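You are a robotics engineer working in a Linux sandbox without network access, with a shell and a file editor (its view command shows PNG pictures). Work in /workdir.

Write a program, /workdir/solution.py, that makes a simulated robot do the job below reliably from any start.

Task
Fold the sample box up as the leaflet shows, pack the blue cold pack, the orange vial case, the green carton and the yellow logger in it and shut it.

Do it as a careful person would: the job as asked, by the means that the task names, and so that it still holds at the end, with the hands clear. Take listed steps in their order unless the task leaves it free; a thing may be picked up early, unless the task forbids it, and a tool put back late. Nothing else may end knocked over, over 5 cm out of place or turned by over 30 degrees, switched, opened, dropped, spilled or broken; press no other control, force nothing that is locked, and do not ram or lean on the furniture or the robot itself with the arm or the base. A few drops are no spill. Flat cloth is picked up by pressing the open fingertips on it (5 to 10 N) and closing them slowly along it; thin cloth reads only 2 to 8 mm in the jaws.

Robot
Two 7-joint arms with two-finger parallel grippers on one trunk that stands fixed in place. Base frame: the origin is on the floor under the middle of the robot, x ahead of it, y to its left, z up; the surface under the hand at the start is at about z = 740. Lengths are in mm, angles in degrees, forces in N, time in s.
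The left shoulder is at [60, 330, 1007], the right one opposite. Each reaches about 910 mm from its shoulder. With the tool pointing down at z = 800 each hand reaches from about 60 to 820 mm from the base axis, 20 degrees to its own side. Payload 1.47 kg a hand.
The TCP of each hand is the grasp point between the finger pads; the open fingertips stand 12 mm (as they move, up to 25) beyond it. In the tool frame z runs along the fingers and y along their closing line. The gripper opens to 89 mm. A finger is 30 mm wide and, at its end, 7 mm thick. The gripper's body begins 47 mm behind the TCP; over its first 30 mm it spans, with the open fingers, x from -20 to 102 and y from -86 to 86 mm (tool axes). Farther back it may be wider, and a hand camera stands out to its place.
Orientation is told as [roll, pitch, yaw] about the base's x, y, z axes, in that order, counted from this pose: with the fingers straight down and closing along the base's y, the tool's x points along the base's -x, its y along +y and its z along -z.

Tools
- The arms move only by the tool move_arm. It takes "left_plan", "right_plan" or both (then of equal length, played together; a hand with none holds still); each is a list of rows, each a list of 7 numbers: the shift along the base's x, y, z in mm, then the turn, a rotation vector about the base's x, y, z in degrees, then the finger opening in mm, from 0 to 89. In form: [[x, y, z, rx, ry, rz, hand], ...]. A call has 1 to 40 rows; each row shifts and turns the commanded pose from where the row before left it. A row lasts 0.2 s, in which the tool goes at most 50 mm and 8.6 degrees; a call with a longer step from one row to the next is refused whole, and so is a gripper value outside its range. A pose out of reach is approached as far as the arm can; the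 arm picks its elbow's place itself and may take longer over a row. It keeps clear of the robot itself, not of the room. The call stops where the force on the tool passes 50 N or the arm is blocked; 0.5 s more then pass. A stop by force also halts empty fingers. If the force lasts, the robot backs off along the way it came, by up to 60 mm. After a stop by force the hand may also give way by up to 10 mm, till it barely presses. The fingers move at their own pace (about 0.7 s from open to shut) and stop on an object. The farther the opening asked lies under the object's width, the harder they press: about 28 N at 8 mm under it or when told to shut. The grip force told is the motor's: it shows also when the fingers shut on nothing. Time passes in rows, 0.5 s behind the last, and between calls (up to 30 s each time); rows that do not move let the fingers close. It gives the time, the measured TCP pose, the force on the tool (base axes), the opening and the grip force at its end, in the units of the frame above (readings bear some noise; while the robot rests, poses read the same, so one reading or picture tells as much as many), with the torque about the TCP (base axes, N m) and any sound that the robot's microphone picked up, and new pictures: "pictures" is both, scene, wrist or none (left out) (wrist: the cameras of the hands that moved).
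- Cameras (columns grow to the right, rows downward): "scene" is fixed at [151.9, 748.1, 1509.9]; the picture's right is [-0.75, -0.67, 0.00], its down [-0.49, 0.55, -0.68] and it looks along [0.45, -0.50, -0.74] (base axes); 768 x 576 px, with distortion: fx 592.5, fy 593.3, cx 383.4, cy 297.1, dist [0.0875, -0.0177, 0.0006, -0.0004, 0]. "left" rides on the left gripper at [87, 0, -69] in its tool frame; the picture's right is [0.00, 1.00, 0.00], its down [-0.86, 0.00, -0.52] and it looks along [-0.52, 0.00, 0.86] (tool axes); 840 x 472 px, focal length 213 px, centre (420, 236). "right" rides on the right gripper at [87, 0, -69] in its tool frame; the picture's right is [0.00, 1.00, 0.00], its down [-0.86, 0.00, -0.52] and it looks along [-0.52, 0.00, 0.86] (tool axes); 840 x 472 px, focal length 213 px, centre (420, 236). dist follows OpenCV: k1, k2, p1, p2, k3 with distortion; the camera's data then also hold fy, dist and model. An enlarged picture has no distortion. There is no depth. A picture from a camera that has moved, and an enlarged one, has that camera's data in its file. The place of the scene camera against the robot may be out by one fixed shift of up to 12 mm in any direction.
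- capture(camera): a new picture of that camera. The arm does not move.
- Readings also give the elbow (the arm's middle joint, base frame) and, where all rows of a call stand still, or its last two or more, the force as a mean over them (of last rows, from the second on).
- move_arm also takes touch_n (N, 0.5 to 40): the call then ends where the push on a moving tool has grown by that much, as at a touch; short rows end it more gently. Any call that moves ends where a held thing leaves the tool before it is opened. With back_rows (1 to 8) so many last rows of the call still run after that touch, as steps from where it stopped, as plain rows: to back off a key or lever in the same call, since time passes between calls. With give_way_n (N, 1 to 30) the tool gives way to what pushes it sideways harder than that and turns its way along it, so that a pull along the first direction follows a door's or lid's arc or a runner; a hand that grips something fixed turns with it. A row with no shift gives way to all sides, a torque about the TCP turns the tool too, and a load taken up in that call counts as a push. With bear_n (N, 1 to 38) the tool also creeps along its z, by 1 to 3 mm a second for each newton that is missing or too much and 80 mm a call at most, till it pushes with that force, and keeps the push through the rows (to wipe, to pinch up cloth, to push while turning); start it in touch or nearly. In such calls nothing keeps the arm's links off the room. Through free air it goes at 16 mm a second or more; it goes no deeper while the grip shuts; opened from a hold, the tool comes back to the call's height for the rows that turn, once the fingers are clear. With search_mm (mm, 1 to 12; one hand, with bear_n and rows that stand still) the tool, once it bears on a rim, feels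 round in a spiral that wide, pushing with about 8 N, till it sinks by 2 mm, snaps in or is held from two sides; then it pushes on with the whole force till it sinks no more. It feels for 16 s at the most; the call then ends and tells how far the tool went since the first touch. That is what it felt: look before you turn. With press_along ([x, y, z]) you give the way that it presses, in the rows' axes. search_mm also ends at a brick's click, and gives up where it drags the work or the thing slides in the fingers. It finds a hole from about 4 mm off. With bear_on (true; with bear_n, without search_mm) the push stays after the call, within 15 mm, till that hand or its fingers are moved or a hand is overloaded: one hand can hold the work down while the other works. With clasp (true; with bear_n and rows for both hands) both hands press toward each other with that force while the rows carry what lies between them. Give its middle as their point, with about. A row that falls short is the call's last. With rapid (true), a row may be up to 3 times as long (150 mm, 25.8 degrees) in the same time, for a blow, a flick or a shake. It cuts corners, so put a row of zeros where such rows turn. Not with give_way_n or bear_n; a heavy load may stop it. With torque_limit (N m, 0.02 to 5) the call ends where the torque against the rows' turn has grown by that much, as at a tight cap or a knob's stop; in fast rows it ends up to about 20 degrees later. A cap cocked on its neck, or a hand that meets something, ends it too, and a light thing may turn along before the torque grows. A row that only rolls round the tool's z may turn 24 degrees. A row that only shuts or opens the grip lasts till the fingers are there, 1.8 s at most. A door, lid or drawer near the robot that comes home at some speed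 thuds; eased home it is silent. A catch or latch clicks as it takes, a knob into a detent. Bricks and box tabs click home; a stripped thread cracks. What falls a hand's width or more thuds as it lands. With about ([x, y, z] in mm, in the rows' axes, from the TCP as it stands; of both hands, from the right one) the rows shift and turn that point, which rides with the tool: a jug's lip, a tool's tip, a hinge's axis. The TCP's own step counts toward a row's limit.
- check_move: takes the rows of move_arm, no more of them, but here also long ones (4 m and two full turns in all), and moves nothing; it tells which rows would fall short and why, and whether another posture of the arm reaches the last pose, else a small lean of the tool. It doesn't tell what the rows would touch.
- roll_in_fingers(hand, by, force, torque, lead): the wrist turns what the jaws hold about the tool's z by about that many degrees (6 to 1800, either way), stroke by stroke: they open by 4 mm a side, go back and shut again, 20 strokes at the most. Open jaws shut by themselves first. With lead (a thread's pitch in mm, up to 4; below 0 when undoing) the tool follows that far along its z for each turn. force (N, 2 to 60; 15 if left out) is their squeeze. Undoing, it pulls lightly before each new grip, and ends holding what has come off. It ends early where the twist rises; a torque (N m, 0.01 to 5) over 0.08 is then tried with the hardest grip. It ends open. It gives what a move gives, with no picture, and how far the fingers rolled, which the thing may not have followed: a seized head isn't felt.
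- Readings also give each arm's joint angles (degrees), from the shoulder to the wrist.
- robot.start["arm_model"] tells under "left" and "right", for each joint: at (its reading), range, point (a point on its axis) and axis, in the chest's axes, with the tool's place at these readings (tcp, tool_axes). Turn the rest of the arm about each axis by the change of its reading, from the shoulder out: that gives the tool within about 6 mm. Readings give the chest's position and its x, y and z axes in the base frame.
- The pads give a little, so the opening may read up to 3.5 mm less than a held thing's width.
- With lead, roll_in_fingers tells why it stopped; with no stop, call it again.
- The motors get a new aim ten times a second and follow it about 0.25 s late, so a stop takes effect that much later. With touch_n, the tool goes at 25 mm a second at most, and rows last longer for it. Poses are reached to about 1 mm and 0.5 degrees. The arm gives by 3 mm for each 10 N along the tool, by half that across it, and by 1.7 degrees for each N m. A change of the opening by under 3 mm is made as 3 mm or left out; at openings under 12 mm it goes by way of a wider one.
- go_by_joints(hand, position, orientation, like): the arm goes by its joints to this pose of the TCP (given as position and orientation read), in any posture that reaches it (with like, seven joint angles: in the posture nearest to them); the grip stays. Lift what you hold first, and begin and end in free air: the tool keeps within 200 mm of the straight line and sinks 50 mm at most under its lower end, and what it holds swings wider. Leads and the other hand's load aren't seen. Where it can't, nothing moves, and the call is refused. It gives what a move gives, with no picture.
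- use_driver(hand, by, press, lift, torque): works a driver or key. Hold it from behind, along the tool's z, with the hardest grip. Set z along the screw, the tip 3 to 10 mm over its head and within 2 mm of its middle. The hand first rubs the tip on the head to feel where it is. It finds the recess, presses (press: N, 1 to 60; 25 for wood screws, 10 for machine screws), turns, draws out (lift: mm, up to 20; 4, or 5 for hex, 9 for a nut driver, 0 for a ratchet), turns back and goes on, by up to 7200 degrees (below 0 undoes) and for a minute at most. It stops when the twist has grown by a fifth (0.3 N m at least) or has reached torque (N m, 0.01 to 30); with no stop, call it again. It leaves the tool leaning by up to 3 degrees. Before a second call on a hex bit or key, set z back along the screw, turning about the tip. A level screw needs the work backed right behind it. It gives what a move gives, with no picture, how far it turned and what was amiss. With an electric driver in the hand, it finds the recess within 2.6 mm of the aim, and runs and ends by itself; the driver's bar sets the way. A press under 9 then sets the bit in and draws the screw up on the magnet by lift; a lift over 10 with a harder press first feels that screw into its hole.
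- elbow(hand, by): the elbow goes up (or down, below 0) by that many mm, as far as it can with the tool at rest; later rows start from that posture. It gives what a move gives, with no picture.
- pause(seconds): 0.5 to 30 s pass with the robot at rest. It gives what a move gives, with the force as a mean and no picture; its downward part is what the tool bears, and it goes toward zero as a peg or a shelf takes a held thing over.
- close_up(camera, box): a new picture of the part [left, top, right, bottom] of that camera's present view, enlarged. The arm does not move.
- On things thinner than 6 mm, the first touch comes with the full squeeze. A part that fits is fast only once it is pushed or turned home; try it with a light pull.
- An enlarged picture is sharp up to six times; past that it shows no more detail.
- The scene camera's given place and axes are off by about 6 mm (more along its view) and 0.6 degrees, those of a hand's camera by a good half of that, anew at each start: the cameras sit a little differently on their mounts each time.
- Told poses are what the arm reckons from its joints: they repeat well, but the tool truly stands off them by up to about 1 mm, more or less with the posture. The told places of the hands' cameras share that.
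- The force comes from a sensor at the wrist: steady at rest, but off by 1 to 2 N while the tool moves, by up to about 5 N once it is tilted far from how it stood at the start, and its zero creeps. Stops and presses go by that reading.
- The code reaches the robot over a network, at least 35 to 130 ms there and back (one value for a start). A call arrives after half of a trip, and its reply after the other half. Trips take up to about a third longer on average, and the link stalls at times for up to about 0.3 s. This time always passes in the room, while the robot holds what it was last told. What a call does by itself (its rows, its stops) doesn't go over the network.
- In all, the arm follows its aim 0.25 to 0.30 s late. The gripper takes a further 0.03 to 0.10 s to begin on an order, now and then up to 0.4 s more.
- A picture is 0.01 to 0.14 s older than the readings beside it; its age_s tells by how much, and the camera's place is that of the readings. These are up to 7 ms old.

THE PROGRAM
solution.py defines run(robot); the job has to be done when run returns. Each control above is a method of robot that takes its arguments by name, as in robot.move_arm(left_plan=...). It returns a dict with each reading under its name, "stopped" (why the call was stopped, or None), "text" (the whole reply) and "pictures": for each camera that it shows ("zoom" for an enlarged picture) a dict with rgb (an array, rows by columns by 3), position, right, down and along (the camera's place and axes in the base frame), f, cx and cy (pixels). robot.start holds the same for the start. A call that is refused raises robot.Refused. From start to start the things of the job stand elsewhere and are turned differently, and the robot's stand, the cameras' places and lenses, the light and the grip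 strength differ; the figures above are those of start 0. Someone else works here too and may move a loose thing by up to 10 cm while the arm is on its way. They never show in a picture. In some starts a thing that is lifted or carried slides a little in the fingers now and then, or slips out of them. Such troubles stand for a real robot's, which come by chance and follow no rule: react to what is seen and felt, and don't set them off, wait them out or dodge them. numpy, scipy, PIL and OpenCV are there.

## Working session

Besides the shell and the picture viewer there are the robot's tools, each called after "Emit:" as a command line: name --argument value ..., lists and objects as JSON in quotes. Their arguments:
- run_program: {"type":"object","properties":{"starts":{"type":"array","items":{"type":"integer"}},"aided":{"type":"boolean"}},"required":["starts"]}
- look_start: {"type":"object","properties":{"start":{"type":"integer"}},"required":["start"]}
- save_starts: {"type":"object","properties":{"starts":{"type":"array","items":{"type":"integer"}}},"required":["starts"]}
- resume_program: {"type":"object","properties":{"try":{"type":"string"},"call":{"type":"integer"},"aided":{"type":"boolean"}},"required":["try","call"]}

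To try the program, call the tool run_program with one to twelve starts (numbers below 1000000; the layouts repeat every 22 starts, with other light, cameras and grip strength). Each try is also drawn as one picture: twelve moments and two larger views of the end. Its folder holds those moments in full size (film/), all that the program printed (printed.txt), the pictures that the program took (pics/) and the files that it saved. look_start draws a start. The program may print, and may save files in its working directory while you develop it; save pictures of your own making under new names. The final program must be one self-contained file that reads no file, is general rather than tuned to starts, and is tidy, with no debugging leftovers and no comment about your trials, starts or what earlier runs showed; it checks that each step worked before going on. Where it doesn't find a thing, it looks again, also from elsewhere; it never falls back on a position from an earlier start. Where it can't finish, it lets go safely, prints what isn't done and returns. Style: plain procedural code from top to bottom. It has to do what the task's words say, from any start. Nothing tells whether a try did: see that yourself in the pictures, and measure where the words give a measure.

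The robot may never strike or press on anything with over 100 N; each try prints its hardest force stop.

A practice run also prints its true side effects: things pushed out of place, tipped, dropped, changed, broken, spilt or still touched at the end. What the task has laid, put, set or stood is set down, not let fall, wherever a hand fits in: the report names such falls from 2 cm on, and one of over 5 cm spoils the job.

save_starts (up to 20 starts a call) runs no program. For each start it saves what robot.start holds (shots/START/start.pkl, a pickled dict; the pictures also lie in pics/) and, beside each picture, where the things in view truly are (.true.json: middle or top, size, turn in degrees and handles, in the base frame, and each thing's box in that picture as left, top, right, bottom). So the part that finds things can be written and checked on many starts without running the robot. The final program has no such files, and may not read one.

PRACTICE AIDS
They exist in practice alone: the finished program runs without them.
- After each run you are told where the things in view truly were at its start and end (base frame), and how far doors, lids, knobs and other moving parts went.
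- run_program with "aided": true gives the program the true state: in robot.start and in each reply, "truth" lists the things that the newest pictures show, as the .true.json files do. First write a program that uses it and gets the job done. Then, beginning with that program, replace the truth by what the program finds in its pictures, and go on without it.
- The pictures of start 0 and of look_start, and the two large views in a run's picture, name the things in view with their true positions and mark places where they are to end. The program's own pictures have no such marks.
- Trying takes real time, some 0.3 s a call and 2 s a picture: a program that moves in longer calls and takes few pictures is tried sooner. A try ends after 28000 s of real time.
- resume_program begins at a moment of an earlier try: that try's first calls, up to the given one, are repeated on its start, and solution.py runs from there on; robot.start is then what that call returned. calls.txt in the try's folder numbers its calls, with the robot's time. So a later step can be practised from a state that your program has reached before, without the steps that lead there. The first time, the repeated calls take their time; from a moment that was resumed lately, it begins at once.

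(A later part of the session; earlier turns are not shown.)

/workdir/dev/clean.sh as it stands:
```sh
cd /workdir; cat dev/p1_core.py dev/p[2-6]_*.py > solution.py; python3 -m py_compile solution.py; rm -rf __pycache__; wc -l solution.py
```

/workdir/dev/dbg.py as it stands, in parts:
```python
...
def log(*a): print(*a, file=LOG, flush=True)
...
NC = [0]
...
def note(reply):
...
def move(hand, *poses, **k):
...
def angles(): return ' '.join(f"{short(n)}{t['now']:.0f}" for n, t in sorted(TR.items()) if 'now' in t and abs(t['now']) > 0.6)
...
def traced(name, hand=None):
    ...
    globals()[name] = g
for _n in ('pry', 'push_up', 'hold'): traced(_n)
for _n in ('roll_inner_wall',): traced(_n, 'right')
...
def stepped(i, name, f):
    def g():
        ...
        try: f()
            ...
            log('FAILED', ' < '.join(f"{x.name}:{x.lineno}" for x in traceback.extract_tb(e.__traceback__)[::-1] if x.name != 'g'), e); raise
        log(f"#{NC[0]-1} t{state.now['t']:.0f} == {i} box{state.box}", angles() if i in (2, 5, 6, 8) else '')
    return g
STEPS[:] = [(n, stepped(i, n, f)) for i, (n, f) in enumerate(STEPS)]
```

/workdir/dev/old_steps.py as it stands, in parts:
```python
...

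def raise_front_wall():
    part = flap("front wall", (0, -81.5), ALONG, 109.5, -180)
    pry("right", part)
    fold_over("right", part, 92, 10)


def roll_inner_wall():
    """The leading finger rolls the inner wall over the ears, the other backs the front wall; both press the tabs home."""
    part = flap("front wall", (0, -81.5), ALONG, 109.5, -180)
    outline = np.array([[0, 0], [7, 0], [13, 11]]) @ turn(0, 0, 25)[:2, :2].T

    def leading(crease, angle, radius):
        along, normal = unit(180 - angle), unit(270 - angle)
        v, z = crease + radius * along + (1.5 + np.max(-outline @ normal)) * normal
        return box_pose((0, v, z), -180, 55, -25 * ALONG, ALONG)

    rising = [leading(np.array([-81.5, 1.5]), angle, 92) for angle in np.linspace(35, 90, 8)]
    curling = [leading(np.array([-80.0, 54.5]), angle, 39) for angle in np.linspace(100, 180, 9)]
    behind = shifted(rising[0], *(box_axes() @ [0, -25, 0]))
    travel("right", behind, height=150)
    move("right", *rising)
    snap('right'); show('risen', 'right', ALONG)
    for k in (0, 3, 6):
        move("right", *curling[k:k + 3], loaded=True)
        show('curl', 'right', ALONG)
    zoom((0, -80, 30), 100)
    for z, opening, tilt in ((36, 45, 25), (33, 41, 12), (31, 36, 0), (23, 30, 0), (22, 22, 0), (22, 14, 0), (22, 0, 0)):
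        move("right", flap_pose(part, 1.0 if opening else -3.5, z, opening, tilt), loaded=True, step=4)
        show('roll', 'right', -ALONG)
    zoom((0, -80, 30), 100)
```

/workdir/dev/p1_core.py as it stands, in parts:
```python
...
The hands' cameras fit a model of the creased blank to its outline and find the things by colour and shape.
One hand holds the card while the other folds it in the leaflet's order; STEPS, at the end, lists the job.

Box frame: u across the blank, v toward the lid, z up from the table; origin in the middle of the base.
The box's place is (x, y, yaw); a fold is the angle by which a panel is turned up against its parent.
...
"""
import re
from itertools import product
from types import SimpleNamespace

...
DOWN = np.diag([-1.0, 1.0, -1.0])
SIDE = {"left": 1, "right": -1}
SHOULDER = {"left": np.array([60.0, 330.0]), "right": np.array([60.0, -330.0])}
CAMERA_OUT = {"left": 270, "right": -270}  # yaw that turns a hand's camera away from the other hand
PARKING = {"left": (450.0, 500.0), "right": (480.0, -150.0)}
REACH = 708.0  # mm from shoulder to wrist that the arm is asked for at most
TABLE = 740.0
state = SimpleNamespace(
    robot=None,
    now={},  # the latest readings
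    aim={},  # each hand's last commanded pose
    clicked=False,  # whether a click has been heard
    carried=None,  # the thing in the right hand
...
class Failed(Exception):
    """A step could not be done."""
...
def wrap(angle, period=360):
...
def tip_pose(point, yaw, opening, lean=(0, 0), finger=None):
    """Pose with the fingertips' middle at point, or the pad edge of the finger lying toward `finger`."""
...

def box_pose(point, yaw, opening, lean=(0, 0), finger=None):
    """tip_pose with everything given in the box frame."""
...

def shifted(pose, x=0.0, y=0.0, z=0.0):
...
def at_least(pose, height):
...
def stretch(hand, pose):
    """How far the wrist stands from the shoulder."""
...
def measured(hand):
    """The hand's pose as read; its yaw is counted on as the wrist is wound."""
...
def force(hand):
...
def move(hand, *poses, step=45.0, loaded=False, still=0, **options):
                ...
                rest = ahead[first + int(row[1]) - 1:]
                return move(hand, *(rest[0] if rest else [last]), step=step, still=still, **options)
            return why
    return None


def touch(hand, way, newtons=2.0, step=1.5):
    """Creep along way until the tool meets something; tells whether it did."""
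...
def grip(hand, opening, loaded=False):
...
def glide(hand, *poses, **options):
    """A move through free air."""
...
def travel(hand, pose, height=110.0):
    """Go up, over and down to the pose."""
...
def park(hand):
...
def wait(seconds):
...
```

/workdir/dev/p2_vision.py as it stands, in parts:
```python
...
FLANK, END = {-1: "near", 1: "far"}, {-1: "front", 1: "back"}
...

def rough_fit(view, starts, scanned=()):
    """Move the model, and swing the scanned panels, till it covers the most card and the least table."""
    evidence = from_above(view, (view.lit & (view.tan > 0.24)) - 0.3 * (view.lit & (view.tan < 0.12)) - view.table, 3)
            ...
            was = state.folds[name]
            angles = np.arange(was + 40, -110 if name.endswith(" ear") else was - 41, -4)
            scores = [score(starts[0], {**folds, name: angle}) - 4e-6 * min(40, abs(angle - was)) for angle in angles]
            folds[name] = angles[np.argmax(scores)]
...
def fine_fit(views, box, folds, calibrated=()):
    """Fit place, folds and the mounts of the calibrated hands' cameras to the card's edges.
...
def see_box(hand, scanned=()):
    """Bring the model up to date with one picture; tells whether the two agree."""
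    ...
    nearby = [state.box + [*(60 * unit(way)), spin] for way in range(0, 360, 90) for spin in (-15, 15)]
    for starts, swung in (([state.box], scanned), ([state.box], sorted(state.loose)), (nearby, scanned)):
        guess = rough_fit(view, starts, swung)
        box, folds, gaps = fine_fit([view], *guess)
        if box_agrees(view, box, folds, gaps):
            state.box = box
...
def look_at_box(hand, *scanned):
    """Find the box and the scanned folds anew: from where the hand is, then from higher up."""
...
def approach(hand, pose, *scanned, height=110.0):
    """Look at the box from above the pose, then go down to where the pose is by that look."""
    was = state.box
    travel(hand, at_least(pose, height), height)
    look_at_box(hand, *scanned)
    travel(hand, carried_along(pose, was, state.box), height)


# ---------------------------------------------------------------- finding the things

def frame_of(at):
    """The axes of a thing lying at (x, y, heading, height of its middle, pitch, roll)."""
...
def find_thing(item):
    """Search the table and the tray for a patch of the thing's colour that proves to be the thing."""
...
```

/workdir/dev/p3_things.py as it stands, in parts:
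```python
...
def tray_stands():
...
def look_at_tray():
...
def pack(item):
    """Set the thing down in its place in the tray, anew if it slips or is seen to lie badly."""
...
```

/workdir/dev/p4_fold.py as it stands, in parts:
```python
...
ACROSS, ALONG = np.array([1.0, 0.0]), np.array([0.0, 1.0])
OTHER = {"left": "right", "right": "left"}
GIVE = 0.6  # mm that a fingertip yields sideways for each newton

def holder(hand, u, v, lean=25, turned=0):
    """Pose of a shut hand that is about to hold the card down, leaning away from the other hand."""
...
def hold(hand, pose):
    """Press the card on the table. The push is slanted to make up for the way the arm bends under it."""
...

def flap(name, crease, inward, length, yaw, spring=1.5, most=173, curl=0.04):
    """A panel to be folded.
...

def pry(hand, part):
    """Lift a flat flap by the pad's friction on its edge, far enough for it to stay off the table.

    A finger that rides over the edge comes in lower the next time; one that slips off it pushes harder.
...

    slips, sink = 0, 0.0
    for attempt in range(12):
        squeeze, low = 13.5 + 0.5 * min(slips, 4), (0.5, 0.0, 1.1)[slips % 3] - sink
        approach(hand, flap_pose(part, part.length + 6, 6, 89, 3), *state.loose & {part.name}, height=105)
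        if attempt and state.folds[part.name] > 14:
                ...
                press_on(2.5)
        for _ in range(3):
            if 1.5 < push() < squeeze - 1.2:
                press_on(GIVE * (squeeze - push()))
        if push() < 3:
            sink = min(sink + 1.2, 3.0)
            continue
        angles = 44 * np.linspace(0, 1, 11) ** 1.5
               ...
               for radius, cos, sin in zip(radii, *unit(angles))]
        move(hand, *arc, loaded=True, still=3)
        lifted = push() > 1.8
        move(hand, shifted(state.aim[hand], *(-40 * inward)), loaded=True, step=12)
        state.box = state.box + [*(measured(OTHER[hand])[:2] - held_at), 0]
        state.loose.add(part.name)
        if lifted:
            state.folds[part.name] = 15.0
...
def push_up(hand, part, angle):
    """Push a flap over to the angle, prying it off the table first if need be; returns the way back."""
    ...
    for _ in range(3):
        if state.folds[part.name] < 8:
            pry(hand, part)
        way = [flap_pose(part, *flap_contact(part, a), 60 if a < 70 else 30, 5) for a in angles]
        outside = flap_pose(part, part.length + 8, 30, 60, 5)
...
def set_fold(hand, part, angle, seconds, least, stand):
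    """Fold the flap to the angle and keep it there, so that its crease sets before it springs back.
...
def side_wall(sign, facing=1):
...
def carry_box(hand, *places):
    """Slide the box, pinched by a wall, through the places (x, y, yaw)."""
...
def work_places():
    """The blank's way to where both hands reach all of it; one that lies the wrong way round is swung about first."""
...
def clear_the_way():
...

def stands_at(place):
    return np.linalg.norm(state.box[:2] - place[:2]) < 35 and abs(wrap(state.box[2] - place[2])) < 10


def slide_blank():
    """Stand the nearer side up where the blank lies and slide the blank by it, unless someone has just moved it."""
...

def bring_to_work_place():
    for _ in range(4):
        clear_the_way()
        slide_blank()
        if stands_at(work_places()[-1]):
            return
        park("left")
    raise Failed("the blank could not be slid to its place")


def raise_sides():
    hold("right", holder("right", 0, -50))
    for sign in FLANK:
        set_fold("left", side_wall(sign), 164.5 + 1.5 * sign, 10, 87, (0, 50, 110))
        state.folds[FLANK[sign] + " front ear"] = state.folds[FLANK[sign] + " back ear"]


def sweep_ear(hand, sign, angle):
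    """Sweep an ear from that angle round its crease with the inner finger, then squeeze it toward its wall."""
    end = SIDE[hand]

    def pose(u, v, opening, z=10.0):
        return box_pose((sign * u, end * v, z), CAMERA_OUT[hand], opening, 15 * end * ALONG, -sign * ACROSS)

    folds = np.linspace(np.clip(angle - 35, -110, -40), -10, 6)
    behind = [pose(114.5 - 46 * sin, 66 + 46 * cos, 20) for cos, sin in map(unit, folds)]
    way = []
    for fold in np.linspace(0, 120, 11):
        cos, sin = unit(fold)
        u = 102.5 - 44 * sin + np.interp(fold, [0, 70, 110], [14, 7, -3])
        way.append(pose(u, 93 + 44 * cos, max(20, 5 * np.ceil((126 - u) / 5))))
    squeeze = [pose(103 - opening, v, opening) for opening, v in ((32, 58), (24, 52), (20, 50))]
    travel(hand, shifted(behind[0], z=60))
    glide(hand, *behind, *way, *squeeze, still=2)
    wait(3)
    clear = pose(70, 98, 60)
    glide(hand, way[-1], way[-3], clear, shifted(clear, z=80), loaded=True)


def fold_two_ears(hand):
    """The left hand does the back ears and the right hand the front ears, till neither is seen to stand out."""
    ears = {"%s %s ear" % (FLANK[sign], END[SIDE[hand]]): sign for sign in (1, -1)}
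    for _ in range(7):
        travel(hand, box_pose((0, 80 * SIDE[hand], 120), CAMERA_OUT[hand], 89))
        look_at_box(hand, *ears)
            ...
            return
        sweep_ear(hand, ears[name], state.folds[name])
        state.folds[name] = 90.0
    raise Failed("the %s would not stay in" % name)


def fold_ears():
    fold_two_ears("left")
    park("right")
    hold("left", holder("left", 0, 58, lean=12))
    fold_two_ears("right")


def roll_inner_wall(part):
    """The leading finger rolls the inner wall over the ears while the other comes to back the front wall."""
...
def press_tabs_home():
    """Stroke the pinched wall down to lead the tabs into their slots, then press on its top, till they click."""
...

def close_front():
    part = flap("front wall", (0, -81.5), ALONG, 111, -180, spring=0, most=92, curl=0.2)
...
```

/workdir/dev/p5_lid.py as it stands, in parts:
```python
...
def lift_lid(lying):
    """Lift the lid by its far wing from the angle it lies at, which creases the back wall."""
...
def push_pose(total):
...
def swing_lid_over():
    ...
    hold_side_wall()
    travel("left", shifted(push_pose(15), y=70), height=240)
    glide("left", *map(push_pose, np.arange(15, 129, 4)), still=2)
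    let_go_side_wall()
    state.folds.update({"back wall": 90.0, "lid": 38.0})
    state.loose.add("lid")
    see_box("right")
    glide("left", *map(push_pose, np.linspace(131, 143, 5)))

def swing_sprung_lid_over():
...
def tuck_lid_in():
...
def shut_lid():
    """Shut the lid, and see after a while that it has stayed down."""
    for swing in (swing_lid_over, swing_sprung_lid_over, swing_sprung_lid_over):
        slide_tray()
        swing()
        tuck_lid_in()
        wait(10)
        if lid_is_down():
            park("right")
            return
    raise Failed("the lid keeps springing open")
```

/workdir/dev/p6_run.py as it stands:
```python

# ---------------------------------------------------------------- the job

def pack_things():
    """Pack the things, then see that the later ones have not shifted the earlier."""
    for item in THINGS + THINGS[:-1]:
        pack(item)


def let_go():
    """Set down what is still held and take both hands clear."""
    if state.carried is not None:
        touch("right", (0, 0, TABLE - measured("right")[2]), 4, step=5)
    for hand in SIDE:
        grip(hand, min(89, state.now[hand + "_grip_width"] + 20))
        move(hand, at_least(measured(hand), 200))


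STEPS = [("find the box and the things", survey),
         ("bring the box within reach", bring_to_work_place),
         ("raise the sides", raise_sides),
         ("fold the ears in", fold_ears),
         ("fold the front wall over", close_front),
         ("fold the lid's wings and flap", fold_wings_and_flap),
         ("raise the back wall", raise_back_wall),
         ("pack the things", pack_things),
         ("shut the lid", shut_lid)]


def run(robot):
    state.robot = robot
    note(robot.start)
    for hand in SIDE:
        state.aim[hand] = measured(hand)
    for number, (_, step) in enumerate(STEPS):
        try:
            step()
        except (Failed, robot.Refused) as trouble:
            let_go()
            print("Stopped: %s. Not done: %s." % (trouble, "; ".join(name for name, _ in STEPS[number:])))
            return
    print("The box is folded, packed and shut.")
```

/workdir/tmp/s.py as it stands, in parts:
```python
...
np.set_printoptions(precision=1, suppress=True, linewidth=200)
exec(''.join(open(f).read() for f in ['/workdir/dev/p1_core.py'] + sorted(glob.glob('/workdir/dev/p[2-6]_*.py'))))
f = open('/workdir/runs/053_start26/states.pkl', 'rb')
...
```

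Emit:
resume_program --try "081_start135" --call 68 --aided true

```text
start 135: the program ran to its end; ended at 153 s after 3 calls; force stops 0; side effects: sendout is still touched; picture: runs/086_start135/film.png
truly, at the start (base frame, mm): sample box middle [503.0, 209.0, 741.0], turned 8.0 degrees; blue cold pack middle [540.0, -72.0, 750.0], turned -56.0 degrees; sample box inside top [503.0, 210.0, 743.0], turned 8.0 degrees; orange vial case middle [736.0, -145.0, 751.0], turned 52.0 degrees; green carton middle [419.0, -120.0, 751.0], turned 38.0 degrees; yellow logger middle [466.0, -248.0, 749.0], turned 24.0 degrees; sample box left side middle [376.0, 190.0, 741.0], turned to 0.0 degrees (shut 90.0, open 0.0); sample box left front ear middle [392.0, 84.0, 741.0], turned to -0.0 degrees (shut 90.0, open 0.0); sample box front wall middle [519.0, 102.0, 741.0], turned to -0.0 degrees (shut 90.0, open 0.0); sample box left back ear middle [360.0, 296.0, 741.0], turned to 0.0 degrees (shut 90.0, open 0.0); sample box back wall middle [487.0, 316.0, 741.0], turned to -0.0 degrees (shut 90.0, open 0.0); sample box wall top middle [523.0, 72.0, 741.0], turned to -0.0 degrees (shut 90.0, open 0.0); sample box inner wall middle [527.0, 43.0, 741.0], turned to -0.0 degrees (shut 90.0, open 0.0); sample box right side middle [630.0, 228.0, 741.0], turned to 0.0 degrees (shut 90.0, open 0.0); sample box right front ear middle [645.0, 121.0, 741.0], turned to -0.0 degrees (shut 90.0, open 0.0); sample box left lid wing middle [355.0, 404.0, 741.0], turned to 0.0 degrees (shut 90.0, open 0.0)
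truly, at the end (base frame, mm): sample box middle [545.0, 238.0, 741.0], turned 1.0 degrees; sample box inside top [545.0, 240.0, 743.0], turned 1.0 degrees; orange vial case middle [736.0, -145.0, 751.0], turned 52.0 degrees; green carton middle [419.0, -120.0, 751.0], turned 38.0 degrees; sample box front wall middle [547.0, 130.0, 742.0], turned to 0.0 degrees (shut 90.0, open 0.0); sample box wall top middle [548.0, 100.0, 742.0], turned to -0.0 degrees (shut 90.0, open 0.0); sample box inner wall middle [549.0, 71.0, 742.0], turned to -0.0 degrees (shut 90.0, open 0.0); sample box right front ear middle [656.0, 134.0, 768.0], turned to -11.2 degrees (shut 90.0, open 0.0); sample box left side middle [445.0, 236.0, 768.0], turned to 92.4 degrees (shut 90.0, open 0.0); sample box right side middle [648.0, 241.0, 768.0], turned to 86.3 degrees (shut 90.0, open 0.0); sample box left front ear middle [431.0, 133.0, 769.0], turned to -33.4 degrees (shut 90.0, open 0.0); sample box back wall middle [542.0, 347.0, 741.0], turned to -0.0 degrees (shut 90.0, open 0.0); sample box right back ear middle [651.0, 348.0, 768.0], turned to -11.2 degrees (shut 90.0, open 0.0); sample box left back ear middle [426.0, 338.0, 769.0], turned to -33.4 degrees (shut 90.0, open 0.0); sample box lid middle [540.0, 450.0, 741.0], turned to 0.0 degrees (shut 90.0, open 0.0); sample box right lid wing middle [657.0, 456.0, 742.0], turned to 0.2 degrees (shut 90.0, open 0.0)
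truly, parts that move: sample box left side turns from 90 (shut) to 0 (open) degrees: 0 at the start, 0 to 155.6 on the way, 92.4 at the end; sample box left front ear turns from 90 (shut) to 0 (open) degrees: -0 at the start, -61.4 to -0 on the way, -33.4 at the end; sample box front wall turns from 90 (shut) to 0 (open) degrees: -0 at the start, -0 to -0 on the way, 0 at the end; sample box left back ear turns from 90 (shut) to 0 (open) degrees: 0 at the start, -61.3 to 0 on the way, -33.4 at the end; sample box back wall turns from 90 (shut) to 0 (open) degrees: -0 at the start, -0.1 to -0 on the way, -0 at the end; sample box wall top turns from 90 (shut) to 0 (open) degrees: -0 at the start, -0 to -0 on the way, -0 at the end; sample box inner wall turns from 90 (shut) to 0 (open) degrees: -0 at the start, -0 to -0 on the way, -0 at the end; sample box right side turns from 90 (shut) to 0 (open) degrees: 0 at the start, 0 to 145.5 on the way, 86.3 at the end
left [('right front ear', -11.2), ('left side', 92.4), ('right side', 86.3), ('left front ear', -33.4), ('right back ear', -11.2), ('left back ear', -33.4)] [[545.0, 238.0, 741.0]]
right [('right front ear', -11.2), ('left side', 92.4), ('right side', 86.3), ('left front ear', -33.4), ('right back ear', -11.2), ('left back ear', -33.4)] [[545.0, 238.0, 741.0]]
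{'left_position': [547.2, 287.2, 862.3], 'left_orientation': [0.0, -0.2, -89.4], 'left_ft_force': [-0.1, -0.2, 0.2], 'left_finger_force': 0.1, 'right_position': [544.5, 176.4, 770.7], 'right_orientation': [-1.4, -26.2, 91.0], 'right_ft_force': [-5.7, -3.5, 32.1], 'right_finger_force': 21.6, 'chest position': [-0.6, -0.2, 1007.0]}
```

Emit:
resume_program --try "081_start135" --call 90 --aided true

```text
start 135: the program ran to its end; ended at 198 s after 3 calls; force stops 0; side effects: sendout is still touched; picture: runs/087_start135/film.png
truly, at the start (base frame, mm): sample box middle [503.0, 209.0, 741.0], turned 8.0 degrees; blue cold pack middle [540.0, -72.0, 750.0], turned -56.0 degrees; sample box inside top [503.0, 210.0, 743.0], turned 8.0 degrees; orange vial case middle [736.0, -145.0, 751.0], turned 52.0 degrees; green carton middle [419.0, -120.0, 751.0], turned 38.0 degrees; yellow logger middle [466.0, -248.0, 749.0], turned 24.0 degrees; sample box left side middle [376.0, 190.0, 741.0], turned to 0.0 degrees (shut 90.0, open 0.0); sample box left front ear middle [392.0, 84.0, 741.0], turned to -0.0 degrees (shut 90.0, open 0.0); sample box front wall middle [519.0, 102.0, 741.0], turned to -0.0 degrees (shut 90.0, open 0.0); sample box left back ear middle [360.0, 296.0, 741.0], turned to 0.0 degrees (shut 90.0, open 0.0); sample box back wall middle [487.0, 316.0, 741.0], turned to -0.0 degrees (shut 90.0, open 0.0); sample box wall top middle [523.0, 72.0, 741.0], turned to -0.0 degrees (shut 90.0, open 0.0); sample box inner wall middle [527.0, 43.0, 741.0], turned to -0.0 degrees (shut 90.0, open 0.0); sample box right side middle [630.0, 228.0, 741.0], turned to 0.0 degrees (shut 90.0, open 0.0); sample box right front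 ear middle [645.0, 121.0, 741.0], turned to -0.0 degrees (shut 90.0, open 0.0); sample box left lid wing middle [355.0, 404.0, 741.0], turned to 0.0 degrees (shut 90.0, open 0.0)
truly, at the end (base frame, mm): sample box middle [544.0, 234.0, 741.0], turned 1.0 degrees; blue cold pack middle [540.0, -72.0, 750.0], turned -56.0 degrees; sample box inside top [544.0, 236.0, 743.0], turned 1.0 degrees; orange vial case middle [736.0, -145.0, 751.0], turned 52.0 degrees; sample box back wall middle [543.0, 342.0, 741.0], turned to 0.0 degrees (shut 90.0, open 0.0); sample box left back ear middle [471.0, 311.0, 768.0], turned to 90.5 degrees (shut 90.0, open 0.0); sample box right back ear middle [617.0, 312.0, 770.0], turned to 91.5 degrees (shut 90.0, open 0.0); sample box left side middle [443.0, 233.0, 768.0], turned to 89.9 degrees (shut 90.0, open 0.0); sample box right side middle [648.0, 235.0, 768.0], turned to 86.3 degrees (shut 90.0, open 0.0); sample box front wall middle [546.0, 126.0, 742.0], turned to 0.1 degrees (shut 90.0, open 0.0); sample box wall top middle [546.0, 96.0, 742.0], turned to -0.0 degrees (shut 90.0, open 0.0); sample box lid middle [542.0, 445.0, 742.0], turned to -0.0 degrees (shut 90.0, open 0.0); sample box right front ear middle [655.0, 128.0, 768.0], turned to -11.2 degrees (shut 90.0, open 0.0); sample box inner wall middle [546.0, 66.0, 742.0], turned to -0.0 degrees (shut 90.0, open 0.0); sample box left front ear middle [428.0, 130.0, 768.0], turned to -33.4 degrees (shut 90.0, open 0.0); sample box right lid wing middle [659.0, 450.0, 742.0], turned to 0.2 degrees (shut 90.0, open 0.0)
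truly, parts that move: sample box left side turns from 90 (shut) to 0 (open) degrees: 0 at the start, 0 to 92.4 on the way, 89.9 at the end; sample box left front ear turns from 90 (shut) to 0 (open) degrees: -0 at the start, -33.4 to -0 on the way, -33.4 at the end; sample box front wall turns from 90 (shut) to 0 (open) degrees: -0 at the start, -0 to 0.1 on the way, 0.1 at the end; sample box left back ear turns from 90 (shut) to 0 (open) degrees: 0 at the start, -33.4 to 157.6 on the way, 90.5 at the end; sample box back wall turns from 90 (shut) to 0 (open) degrees: -0 at the start, -0 to -0 on the way, 0 at the end; sample box wall top turns from 90 (shut) to 0 (open) degrees: -0 at the start, -0 to -0 on the way, -0 at the end; sample box inner wall turns from 90 (shut) to 0 (open) degrees: -0 at the start, -0 to -0 on the way, -0 at the end; sample box right side turns from 90 (shut) to 0 (open) degrees: 0 at the start, 0 to 89.9 on the way, 86.3 at the end
left [('left back ear', 90.5), ('right back ear', 91.5), ('left side', 89.9), ('right side', 86.3), ('right front ear', -11.2), ('left front ear', -33.4)] [[544.0, 234.0, 741.0]]
right [('left back ear', 90.5), ('right back ear', 91.5), ('left side', 89.9), ('right side', 86.3), ('right front ear', -11.2), ('left front ear', -33.4)] [[544.0, 234.0, 741.0]]
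{'left_position': [543.6, 296.6, 769.3], 'left_orientation': [0.5, -11.8, -89.5], 'left_ft_force': [-10.0, -1.1, 33.0], 'left_finger_force': 21.8, 'right_position': [544.3, 152.6, 871.3], 'right_orientation': [0.1, 0.0, 90.6], 'right_ft_force': [0.4, -0.1, -0.1], 'right_finger_force': 0.1, 'chest position': [-0.6, -0.3, 1007.0]}
```

```bash
cd /workdir && mkdir -p dev/bak13 && cp dev/p*.py dev/dbg.py dev/bak13/ && python3 - <<'EOF'
import re
def sub(path, old, new):
    s = open(path).read()
    assert s.count(old) == 1, (path, s.count(old), old)
    open(path, 'w').write(s.replace(old, new))

# ---- core
p = 'dev/p1_core.py'
sub(p, '''One hand holds the card while the other folds it in the leaflet's order; STEPS, at the end, lists the job.
''', '''One hand holds the card while the other folds it in the leaflet's order; STEPS, at the end, lists the job.
After a mishap the hands let go, the box is found and put in its place again, and that step is done anew.
''')
sub(p, 'import re\n', 'import re\nfrom functools import partial\n')
sub(p, '''SIDE = {"left": 1, "right": -1}
''', '''SIDE = {"left": 1, "right": -1}
OTHER = {"left": "right", "right": "left"}
''')
sub(p, '''def box_pose(point,''', '''def stands_at(place):
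    return np.linalg.norm(state.box[:2] - place[:2]) < 35 and abs(wrap(state.box[2] - place[2])) < 10


def box_pose(point,''')
sub(p, '''                return move(hand, *(rest[0] if rest else [last]), step=step, still=still, **options)
            return why
''', '''                return move(hand, *(rest[0] if rest else [last]), step=step, still=still, **options)
            if "(%s hand): the force" % OTHER[hand] in why:
                raise Failed("the %s hand was knocked off the box" % OTHER[hand])
            return why
''')

# ---- vision
p = 'dev/p2_vision.py'
sub(p, '''def rough_fit(view, starts, scanned=()):
    """Move the model, and swing the scanned panels, till it covers the most card and the least table."""''',
'''def rough_fit(view, starts, scanned=(), swing=40):
    """Move the model, and swing the scanned panels, till it covers the most card and the least table."""''')
sub(p, '''            angles = np.arange(was + 40, -110 if name.endswith(" ear") else was - 41, -4)
''', '''            angles = np.arange(was + swing, -110 if name.endswith(" ear") else was - 41, -4)
''')
sub(p, '''    for starts, swung in (([state.box], scanned), ([state.box], sorted(state.loose)), (nearby, scanned)):
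        guess = rough_fit(view, starts, swung)
        box, folds, gaps = fine_fit([view], *guess)
''', '''    loose = sorted(state.loose)
    for starts, swung, swing in (([state.box], scanned, 40), ([state.box], loose, 40), (nearby, loose, 88)):
        box, folds, gaps = fine_fit([view], *rough_fit(view, starts, swung, swing))
''')
sub(p, '''    for _ in range(3):
        if see_box(hand, scanned):
            return
        glide(hand, shifted(measured(hand), z=50))
    raise Failed("the box does not look as it should by now")
''', '''    was = state.box
    for _ in range(3):
        if see_box(hand, scanned):
            if not stands_at(was):
                raise Failed("the box does not stay in its place")
            return
        glide(hand, shifted(measured(hand), z=50))
    raise Failed("the box does not look as it should by now")
''')

# ---- folding
p = 'dev/p4_fold.py'
sub(p, 'OTHER = {"left": "right", "right": "left"}\n', '')
sub(p, '''def flap(name,''', '''def presses(hand):
    return force(hand)[2] > 15


def flap(name,''')
sub(p, '''    """Lift a flat flap by the pad's friction on its edge, far enough for it to stay off the table.
''', '''    """Lift a flap that lies flat by the pad's friction on its edge, far enough for it to stay off the table.
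''')
sub(p, '''    slips, sink = 0, 0.0
    for attempt in range(12):
''', '''    if state.folds[part.name] >= 8:
        return
    slips, sink = 0, 0.0
    state.loose.add(part.name)
    for attempt in range(12):
''')
sub(p, '''*state.loose & {part.name}, height=105)''', '''*[part.name] * (slips > 0), height=105)''')
sub(p, '''        state.loose.add(part.name)
        if lifted:''', '''        if lifted:''')
sub(p, '''        if state.folds[part.name] < 8:
            pry(hand, part)
''', '''        pry(hand, part)
''')
s = open(p).read()
a, b = s.index('def stands_at(place):'), s.index('def sweep_ear(')
s = s[:a] + '''def bring_to_work_place():
    """Slide the blank by its nearer side, which is first stood up where the blank lies."""
    clear_the_way()
    facing = 1 if state.box[2] < 90 else -1
    part = side_wall(-facing, facing)
    if state.folds[part.name] < 75:
        turned = 90 * (facing - 1) - 0.5 * wrap(state.box[2], 180)
        short = np.clip(stretch("right", holder("right", 0, -50 * facing, turned=turned)) - REACH, 0, 35)
        hold("right", holder("right", -short * facing, -50 * facing, turned=turned))
        push_up("left", part, 90)
        glide("left", box_pose((*part.crease, 30), part.yaw, 10), loaded=True)
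        state.folds[part.name] = 55.0
    else:
        approach("left", box_pose((*part.crease, 30), part.yaw, 64))
    grip("left", 0)
    park("right")
    carry_box("left", *work_places())
    glide("left", box_pose((*(part.crease - 22 * part.inward), 30), part.yaw, 64), step=6, still=2)
    travel("left", box_pose((0, 60, 130), 270, 89))
    look_at_box("left", part.name)


def hold_blank(hand):
    """Hold the base down, unless the hand does so already. A blank that has been moved is first slid back."""
    if presses(OTHER[hand]):
        park(OTHER[hand])
    if not presses(hand):
        if not stands_at(work_places()[-1]):
            bring_to_work_place()
        hold(hand, holder(hand, 0, -50) if hand == "right" else holder(hand, 0, 58, lean=12))


def raise_side(sign):
    hold_blank("right")
    set_fold("left", side_wall(sign), 165.5 + 2.5 * sign, 10, 87, (0, 50, 110))
    state.folds[FLANK[sign] + " front ear"] = state.folds[FLANK[sign] + " back ear"]


''' + s[b:]
open(p, 'w').write(s)
sub(p, '''    wait(3)
    clear = pose(70, 98, 60)
''', '''    wait(3)
    grip(hand, way[-1][6], loaded=True)
    clear = pose(70, 98, 60)
''')
sub(p, '''def fold_two_ears(hand):''', '''def fold_ears(hand):''')
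sub(p, '''for sign in (1, -1)}
    for _ in range(7):''', '''for sign in (1, -1)}
    hold_blank(OTHER[hand])
    for _ in range(7):''')
sub(p, '''        sweep_ear(hand, ears[name], state.folds[name])
        state.folds[name] = 90.0
''', '''        angle, state.folds[name] = state.folds[name], 90.0
        sweep_ear(hand, ears[name], angle)
''')
sub(p, '''def fold_ears():
    fold_two_ears("left")
    park("right")
    hold("left", holder("left", 0, 58, lean=12))
    fold_two_ears("right")


''', '')
s = open(p).read()
a, b = s.index('def close_front():'), len(s)
s = s[:a] + '''def raise_front_wall():
    hold_blank("left")
    set_fold("right", FRONT_WALL, 92, 10, 26, (0, -100, 140))
    state.clicked = False


def lock_inner_wall():
    hold_blank("left")
    state.loose.add("inner wall")
    roll_inner_wall(FRONT_WALL)
    state.loose.clear()
    state.folds.update(dict.fromkeys(("near side", "far side", "front wall", "wall top", "inner wall"), 90.0))
    press_tabs_home()
    park("left")
    look_at_tray()


def slide_tray():
    """Slide the tray by its front wall to where the right hand reaches the lid, unless it stands there."""
    place = work_places()[-1] - [0, 120, 0]
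    if not stands_at(place):
        travel("right", box_pose((0, -78, 30), -180, 40))
        grip("right", 0)
        carry_box("right", place)
        grip("right", 40)
        look_at_tray()


def hold_lid():
    if not presses("right"):
        slide_tray()
        hold("right", holder("right", 0, 168))


def fold_wing(sign):
    def wing(v):
        return flap(FLANK[sign] + " wing", (97 * sign, v), -sign * ACROSS, 44, 270)

    hold_lid()
    pry("left", wing(215))
    set_fold("left", wing(245), 170, 8, 89, (0, 270, 110))


def fold_flap():
    hold_lid()
    set_fold("left", flap("flap", (0, 288), -ALONG, 42, 180), 120, 3, 50, (0, 265, 110))
    park("right")
'''
open(p, 'w').write(s)
EOF
sed -n '/^def roll_inner_wall/,/^def raise_front_wall/p' dev/p4_fold.py | head -5; grep -n "tray_stands" dev/p*.py
```

```text
def roll_inner_wall(part):
    """The leading finger rolls the inner wall over the ears while the other comes to back the front wall."""
    outline = np.array([[0, 0], [7, 0], [13, 11]]) @ turn(0, 0, 25)[:2, :2].T

    def leading(crease, angle, radius):
dev/p3_things.py:8:def tray_stands():
dev/p3_things.py:14:    walls = [((0, -78), (206, 10)), ((0, 81), (206, 10)), ((105, 0), (10, 160)), ((-105, 0), (10, 160))] * tray_stands()
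dev/p3_things.py:186:    high = tray_stands() or not is_flat(item)
```

```bash
cd /workdir && python3 - <<'EOF'
def sub(path, old, new):
    s = open(path).read()
    assert s.count(old) == 1, (path, s.count(old), old)
    open(path, 'w').write(s.replace(old, new))

p = 'dev/p4_fold.py'
sub(p, 'return force(hand)[2] > 15', 'return force(hand)[2] > 12')
sub(p, '''    if state.folds[part.name] >= 8:
        return
    slips, sink = 0, 0.0
    state.loose.add(part.name)
''', '''    if state.folds[part.name] > 14:
        return
    slips, sink = 0, 0.0
''')
sub(p, '*[part.name] * (slips > 0), height=105)', '*state.loose & {part.name}, height=105)')
sub(p, '''        move(hand, *arc, loaded=True, still=3)
''', '''        state.loose.add(part.name)
        move(hand, *arc, loaded=True, still=3)
''')
sub(p, '''def roll_inner_wall(part):
    """The leading finger rolls the inner wall over the ears while the other comes to back the front wall."""
''', '''def front_wall():
    return flap("front wall", (0, -81.5), ALONG, 111, -180, spring=0, most=92, curl=0.2)


def raise_front_wall():
    hold_blank("left")
    set_fold("right", front_wall(), 92, 10, 26, (0, -100, 140))
    state.clicked = False


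def roll_inner_wall(part):
    """The leading finger rolls the inner wall over the ears while the other comes to back the front wall."""
''')
sub(p, '''def raise_front_wall():
    hold_blank("left")
    set_fold("right", FRONT_WALL, 92, 10, 26, (0, -100, 140))
    state.clicked = False


''', '')
sub(p, '''    roll_inner_wall(FRONT_WALL)
    state.loose.clear()
    state.folds.update(dict.fromkeys(("near side", "far side", "front wall", "wall top", "inner wall"), 90.0))
    press_tabs_home()
''', '''    roll_inner_wall(front_wall())
    press_tabs_home()
    state.loose.clear()
    state.folds.update(dict.fromkeys(("near side", "far side", "front wall", "wall top", "inner wall"), 90.0))
''')

p = 'dev/p5_lid.py'
sub(p, '''    grip("left", 0)
    glide("left", *[pose(total, 0) for total in np.linspace(lying''', '''    grip("left", 0)
    state.folds["back wall"] = 32.0
    state.loose.add("back wall")
    glide("left", *[pose(total, 0) for total in np.linspace(lying''')
sub(p, '''    for _ in range(3):
        lift_lid(max(0.0, state.folds["back wall"]))
        state.folds["back wall"] = 32.0
        state.loose.add("back wall")
        look_at_tray()
        if state.folds["back wall"] > 18:
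            return
    raise Failed("the back wall would not come up")
''', '''    slide_tray()
    lift_lid(max(0.0, state.folds["back wall"]))
    look_at_tray()
    if state.folds["back wall"] < 18:
        raise Failed("the back wall would not come up")
''')
sub(p, '''    travel("left", shifted(push_pose(15), y=70), height=240)
''', '''    state.loose.add("lid")
    travel("left", shifted(push_pose(15), y=70), height=240)
''')
sub(p, '''"lid": 38.0})
    state.loose.add("lid")
''', '''"lid": 38.0})
''')
sub(p, '''    for swing in (swing_lid_over, swing_sprung_lid_over, swing_sprung_lid_over):
        slide_tray()
        swing()
        tuck_lid_in()
        wait(10)
        if lid_is_down():
            park("right")
            return
    raise Failed("the lid keeps springing open")
''', '''    slide_tray()
    if state.folds["lid"] < 12:
        swing_lid_over()
    else:
        swing_sprung_lid_over()
    tuck_lid_in()
    wait(10)
    if not lid_is_down():
        raise Failed("the lid keeps springing open")
    park("right")
''')

open('dev/p6_run.py', 'w').write('''

# ---------------------------------------------------------------- the job

def pack_things():
    """Pack the things, then see that the later ones have not shifted the earlier."""
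    slide_tray()
    for item in THINGS + THINGS[:-1]:
        pack(item)


def let_go():
    """Set down what is still held and take both hands clear."""
    if state.carried is not None:
        touch("right", (0, 0, TABLE - measured("right")[2]), 4, step=5)
        state.carried.at = None
        state.carried = None
    for hand in SIDE:
        grip(hand, min(89, state.now[hand + "_grip_width"] + 20))
        move(hand, at_least(measured(hand), 200))


def find_box_again():
    """Look for the box and its loose folds from over the blank, or from in front of the tray."""
    hand, offset, yaw = ("right", (40, -140), -180) if tray_stands() else ("left", (0, 60), 270)
    for height in (130, 190, 250):
        travel(hand, tip_pose(np.array([*state.box[:2] + offset, TABLE + height]), yaw, 89))
        if see_box(hand, sorted(state.loose)):
            park(hand)
            return
    raise Failed("the box was not found again")


def recover():
    """Let go after a mishap, and find the box and any lost thing anew."""
    let_go()
    for hand in SIDE:
        park(hand)
    if state.top is not None:
        find_box_again()
        for item in THINGS:
            if item.at is None:
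                find_thing(item)


STEPS = [("find the box and the things", survey),
         ("bring the box within reach", bring_to_work_place),
         ("raise the near side", partial(raise_side, -1)),
         ("raise the far side", partial(raise_side, 1)),
         ("fold the back ears in", partial(fold_ears, "left")),
         ("fold the front ears in", partial(fold_ears, "right")),
         ("raise the front wall", raise_front_wall),
         ("lock the inner wall", lock_inner_wall),
         ("fold the lid's near wing", partial(fold_wing, -1)),
         ("fold the lid's far wing", partial(fold_wing, 1)),
         ("fold the lid's flap", fold_flap),
         ("raise the back wall", raise_back_wall),
         ("pack the things", pack_things),
         ("shut the lid", shut_lid)]


def run(robot):
    state.robot = robot
    note(robot.start)
    for hand in SIDE:
        state.aim[hand] = measured(hand)
    for number, (_, step) in enumerate(STEPS):
        for attempt in range(4):
            try:
                if attempt:
                    recover()
                step()
                break
            except (Failed, robot.Refused) as mishap:
                trouble = mishap
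        else:
            let_go()
            print("Stopped: %s. Not done: %s." % (trouble, "; ".join(name for name, _ in STEPS[number:])))
            return
    print("The box is folded, packed and shut.")
''')
p = 'dev/dbg.py'
sub(p, 'angles() if i in (2, 5, 6, 8)', 'angles() if i in (3, 5, 10, 11, 13)')
sub(p, "STEPS[:] = [", """_recover = recover
def recover():
    try: _recover()
    except Exception as e:
        log('RECOVER FAILED', e); raise
    log(f"#{NC[0]-1} t{state.now['t']:.0f} RECOVERED box{state.box}", {short(n): round(state.folds[n]) for n in sorted(state.loose)}, angles())
STEPS[:] = [""")
sub(p, "for _n in ('pry', 'push_up', 'hold'): traced(_n)", "for _n in ('push_up', 'hold'): traced(_n)")
EOF
sh dev/clean.sh; python3 tmp/lint.py; awk 'length>120' solution.py; sh dev/mk.sh; sed -n '/^def pry/,/^def set_fold/p' dev/p4_fold.py
```

```text
1497 solution.py
unused run
stretch shadows {'hand'}
within_reach shadows {'hand'}
measured shadows {'hand'}
force shadows {'hand'}
move shadows {'hand'}
touch shadows {'hand'}
grip shadows {'hand'}
glide shadows {'hand'}
rise shadows {'hand'}
travel shadows {'hand'}
park shadows {'hand'}
unfold_arm shadows {'hand'}
take_view shadows {'hand'}
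see_box shadows {'hand'}
look_at_box shadows {'hand'}
approach shadows {'hand'}
views_from shadows {'hand'}
survey shadows {'hand'}
holder shadows {'hand'}
hold shadows {'hand'}
presses shadows {'hand'}
pry shadows {'hand'}
push_up shadows {'hand'}
set_fold shadows {'hand'}
carry_box shadows {'hand'}
hold_blank shadows {'hand'}
sweep_ear shadows {'hand'}
fold_ears shadows {'hand'}
let_go shadows {'hand'}
find_box_again shadows {'hand'}
recover shadows {'hand'}
run shadows {'hand'}
def pry(hand, part):
    """Lift a flap that lies flat by the pad's friction on its edge, far enough for it to stay off the table.

    A finger that rides over the edge comes in lower the next time; one that slips off it pushes harder.
    """
    def push():
        felt = force(hand) - free
        return -felt @ inward - 0.35 * max(0.0, felt[2]) * (measured(hand)[2] < TABLE + 16)

    def press_on(by):
        move(hand, shifted(state.aim[hand], *(by * inward)), loaded=True, step=3, still=3)

    if state.folds[part.name] > 14:
        return
    slips, sink = 0, 0.0
    for attempt in range(12):
        squeeze, low = 13.5 + 0.5 * min(slips, 4), (0.5, 0.0, 1.1)[slips % 3] - sink
        approach(hand, flap_pose(part, part.length + 6, 6, 89, 3), *state.loose & {part.name}, height=105)
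        if attempt and state.folds[part.name] > 14:
            return
        move(hand, still=2)
        inward, free, held_at = box_axes() @ [*part.inward, 0], force(hand), measured(OTHER[hand])[:2]
        way = [flap_pose(part, part.length + out, z, 89, 3) for out, z in ((6, low), (0, low), (-5, low - 1))]
        move(hand, *way, step=3, still=3)
        for _ in range(2):
            if push() < 2:
                press_on(2.5)
        for _ in range(3):
            if 1.5 < push() < squeeze - 1.2:
                press_on(GIVE * (squeeze - push()))
        if push() < 3:
            sink = min(sink + 1.2, 3.0)
            continue
        angles = 44 * np.linspace(0, 1, 11) ** 1.5
        radii = part.length - GIVE * squeeze - part.curl * angles
        arc = [shifted(state.aim[hand], *((radii[0] - radius * cos) * inward + [0, 0, (radius + 3) * sin]))
               for radius, cos, sin in zip(radii, *unit(angles))]
        state.loose.add(part.name)
        move(hand, *arc, loaded=True, still=3)
        lifted = push() > 1.8
        move(hand, shifted(state.aim[hand], *(-40 * inward)), loaded=True, step=12)
        state.box = state.box + [*(measured(OTHER[hand])[:2] - held_at), 0]
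        if lifted:
            state.folds[part.name] = 15.0
            return
        slips += 1
    raise Failed("the %s would not come off the table" % part.name)


def push_up(hand, part, angle):
    """Push a flap over to the angle, prying it off the table first if need be; returns the way back."""
    angles = np.linspace(10, angle, int(angle / 6))
    for _ in range(3):
        pry(hand, part)
        way = [flap_pose(part, *flap_contact(part, a), 60 if a < 70 else 30, 5) for a in angles]
        outside = flap_pose(part, part.length + 8, 30, 60, 5)
        if np.linalg.norm(measured(hand)[:2] - outside[:2]) > 55 or measured(hand)[2] > TABLE + 100:
            travel(hand, outside, height=105)
        glide(hand, outside, still=2)
        free = force(hand)
        glide(hand, shifted(outside, z=-28.5), *way, still=2)
        if np.linalg.norm(force(hand) - free) >= part.spring:
            return [pose for pose, a in zip(way, angles) if a >= 0.5 * angle][::-2]
        state.folds[part.name] = 0.0
    raise Failed("the %s slips off the finger" % part.name)


def set_fold(hand, part, angle, seconds, least, stand):
```

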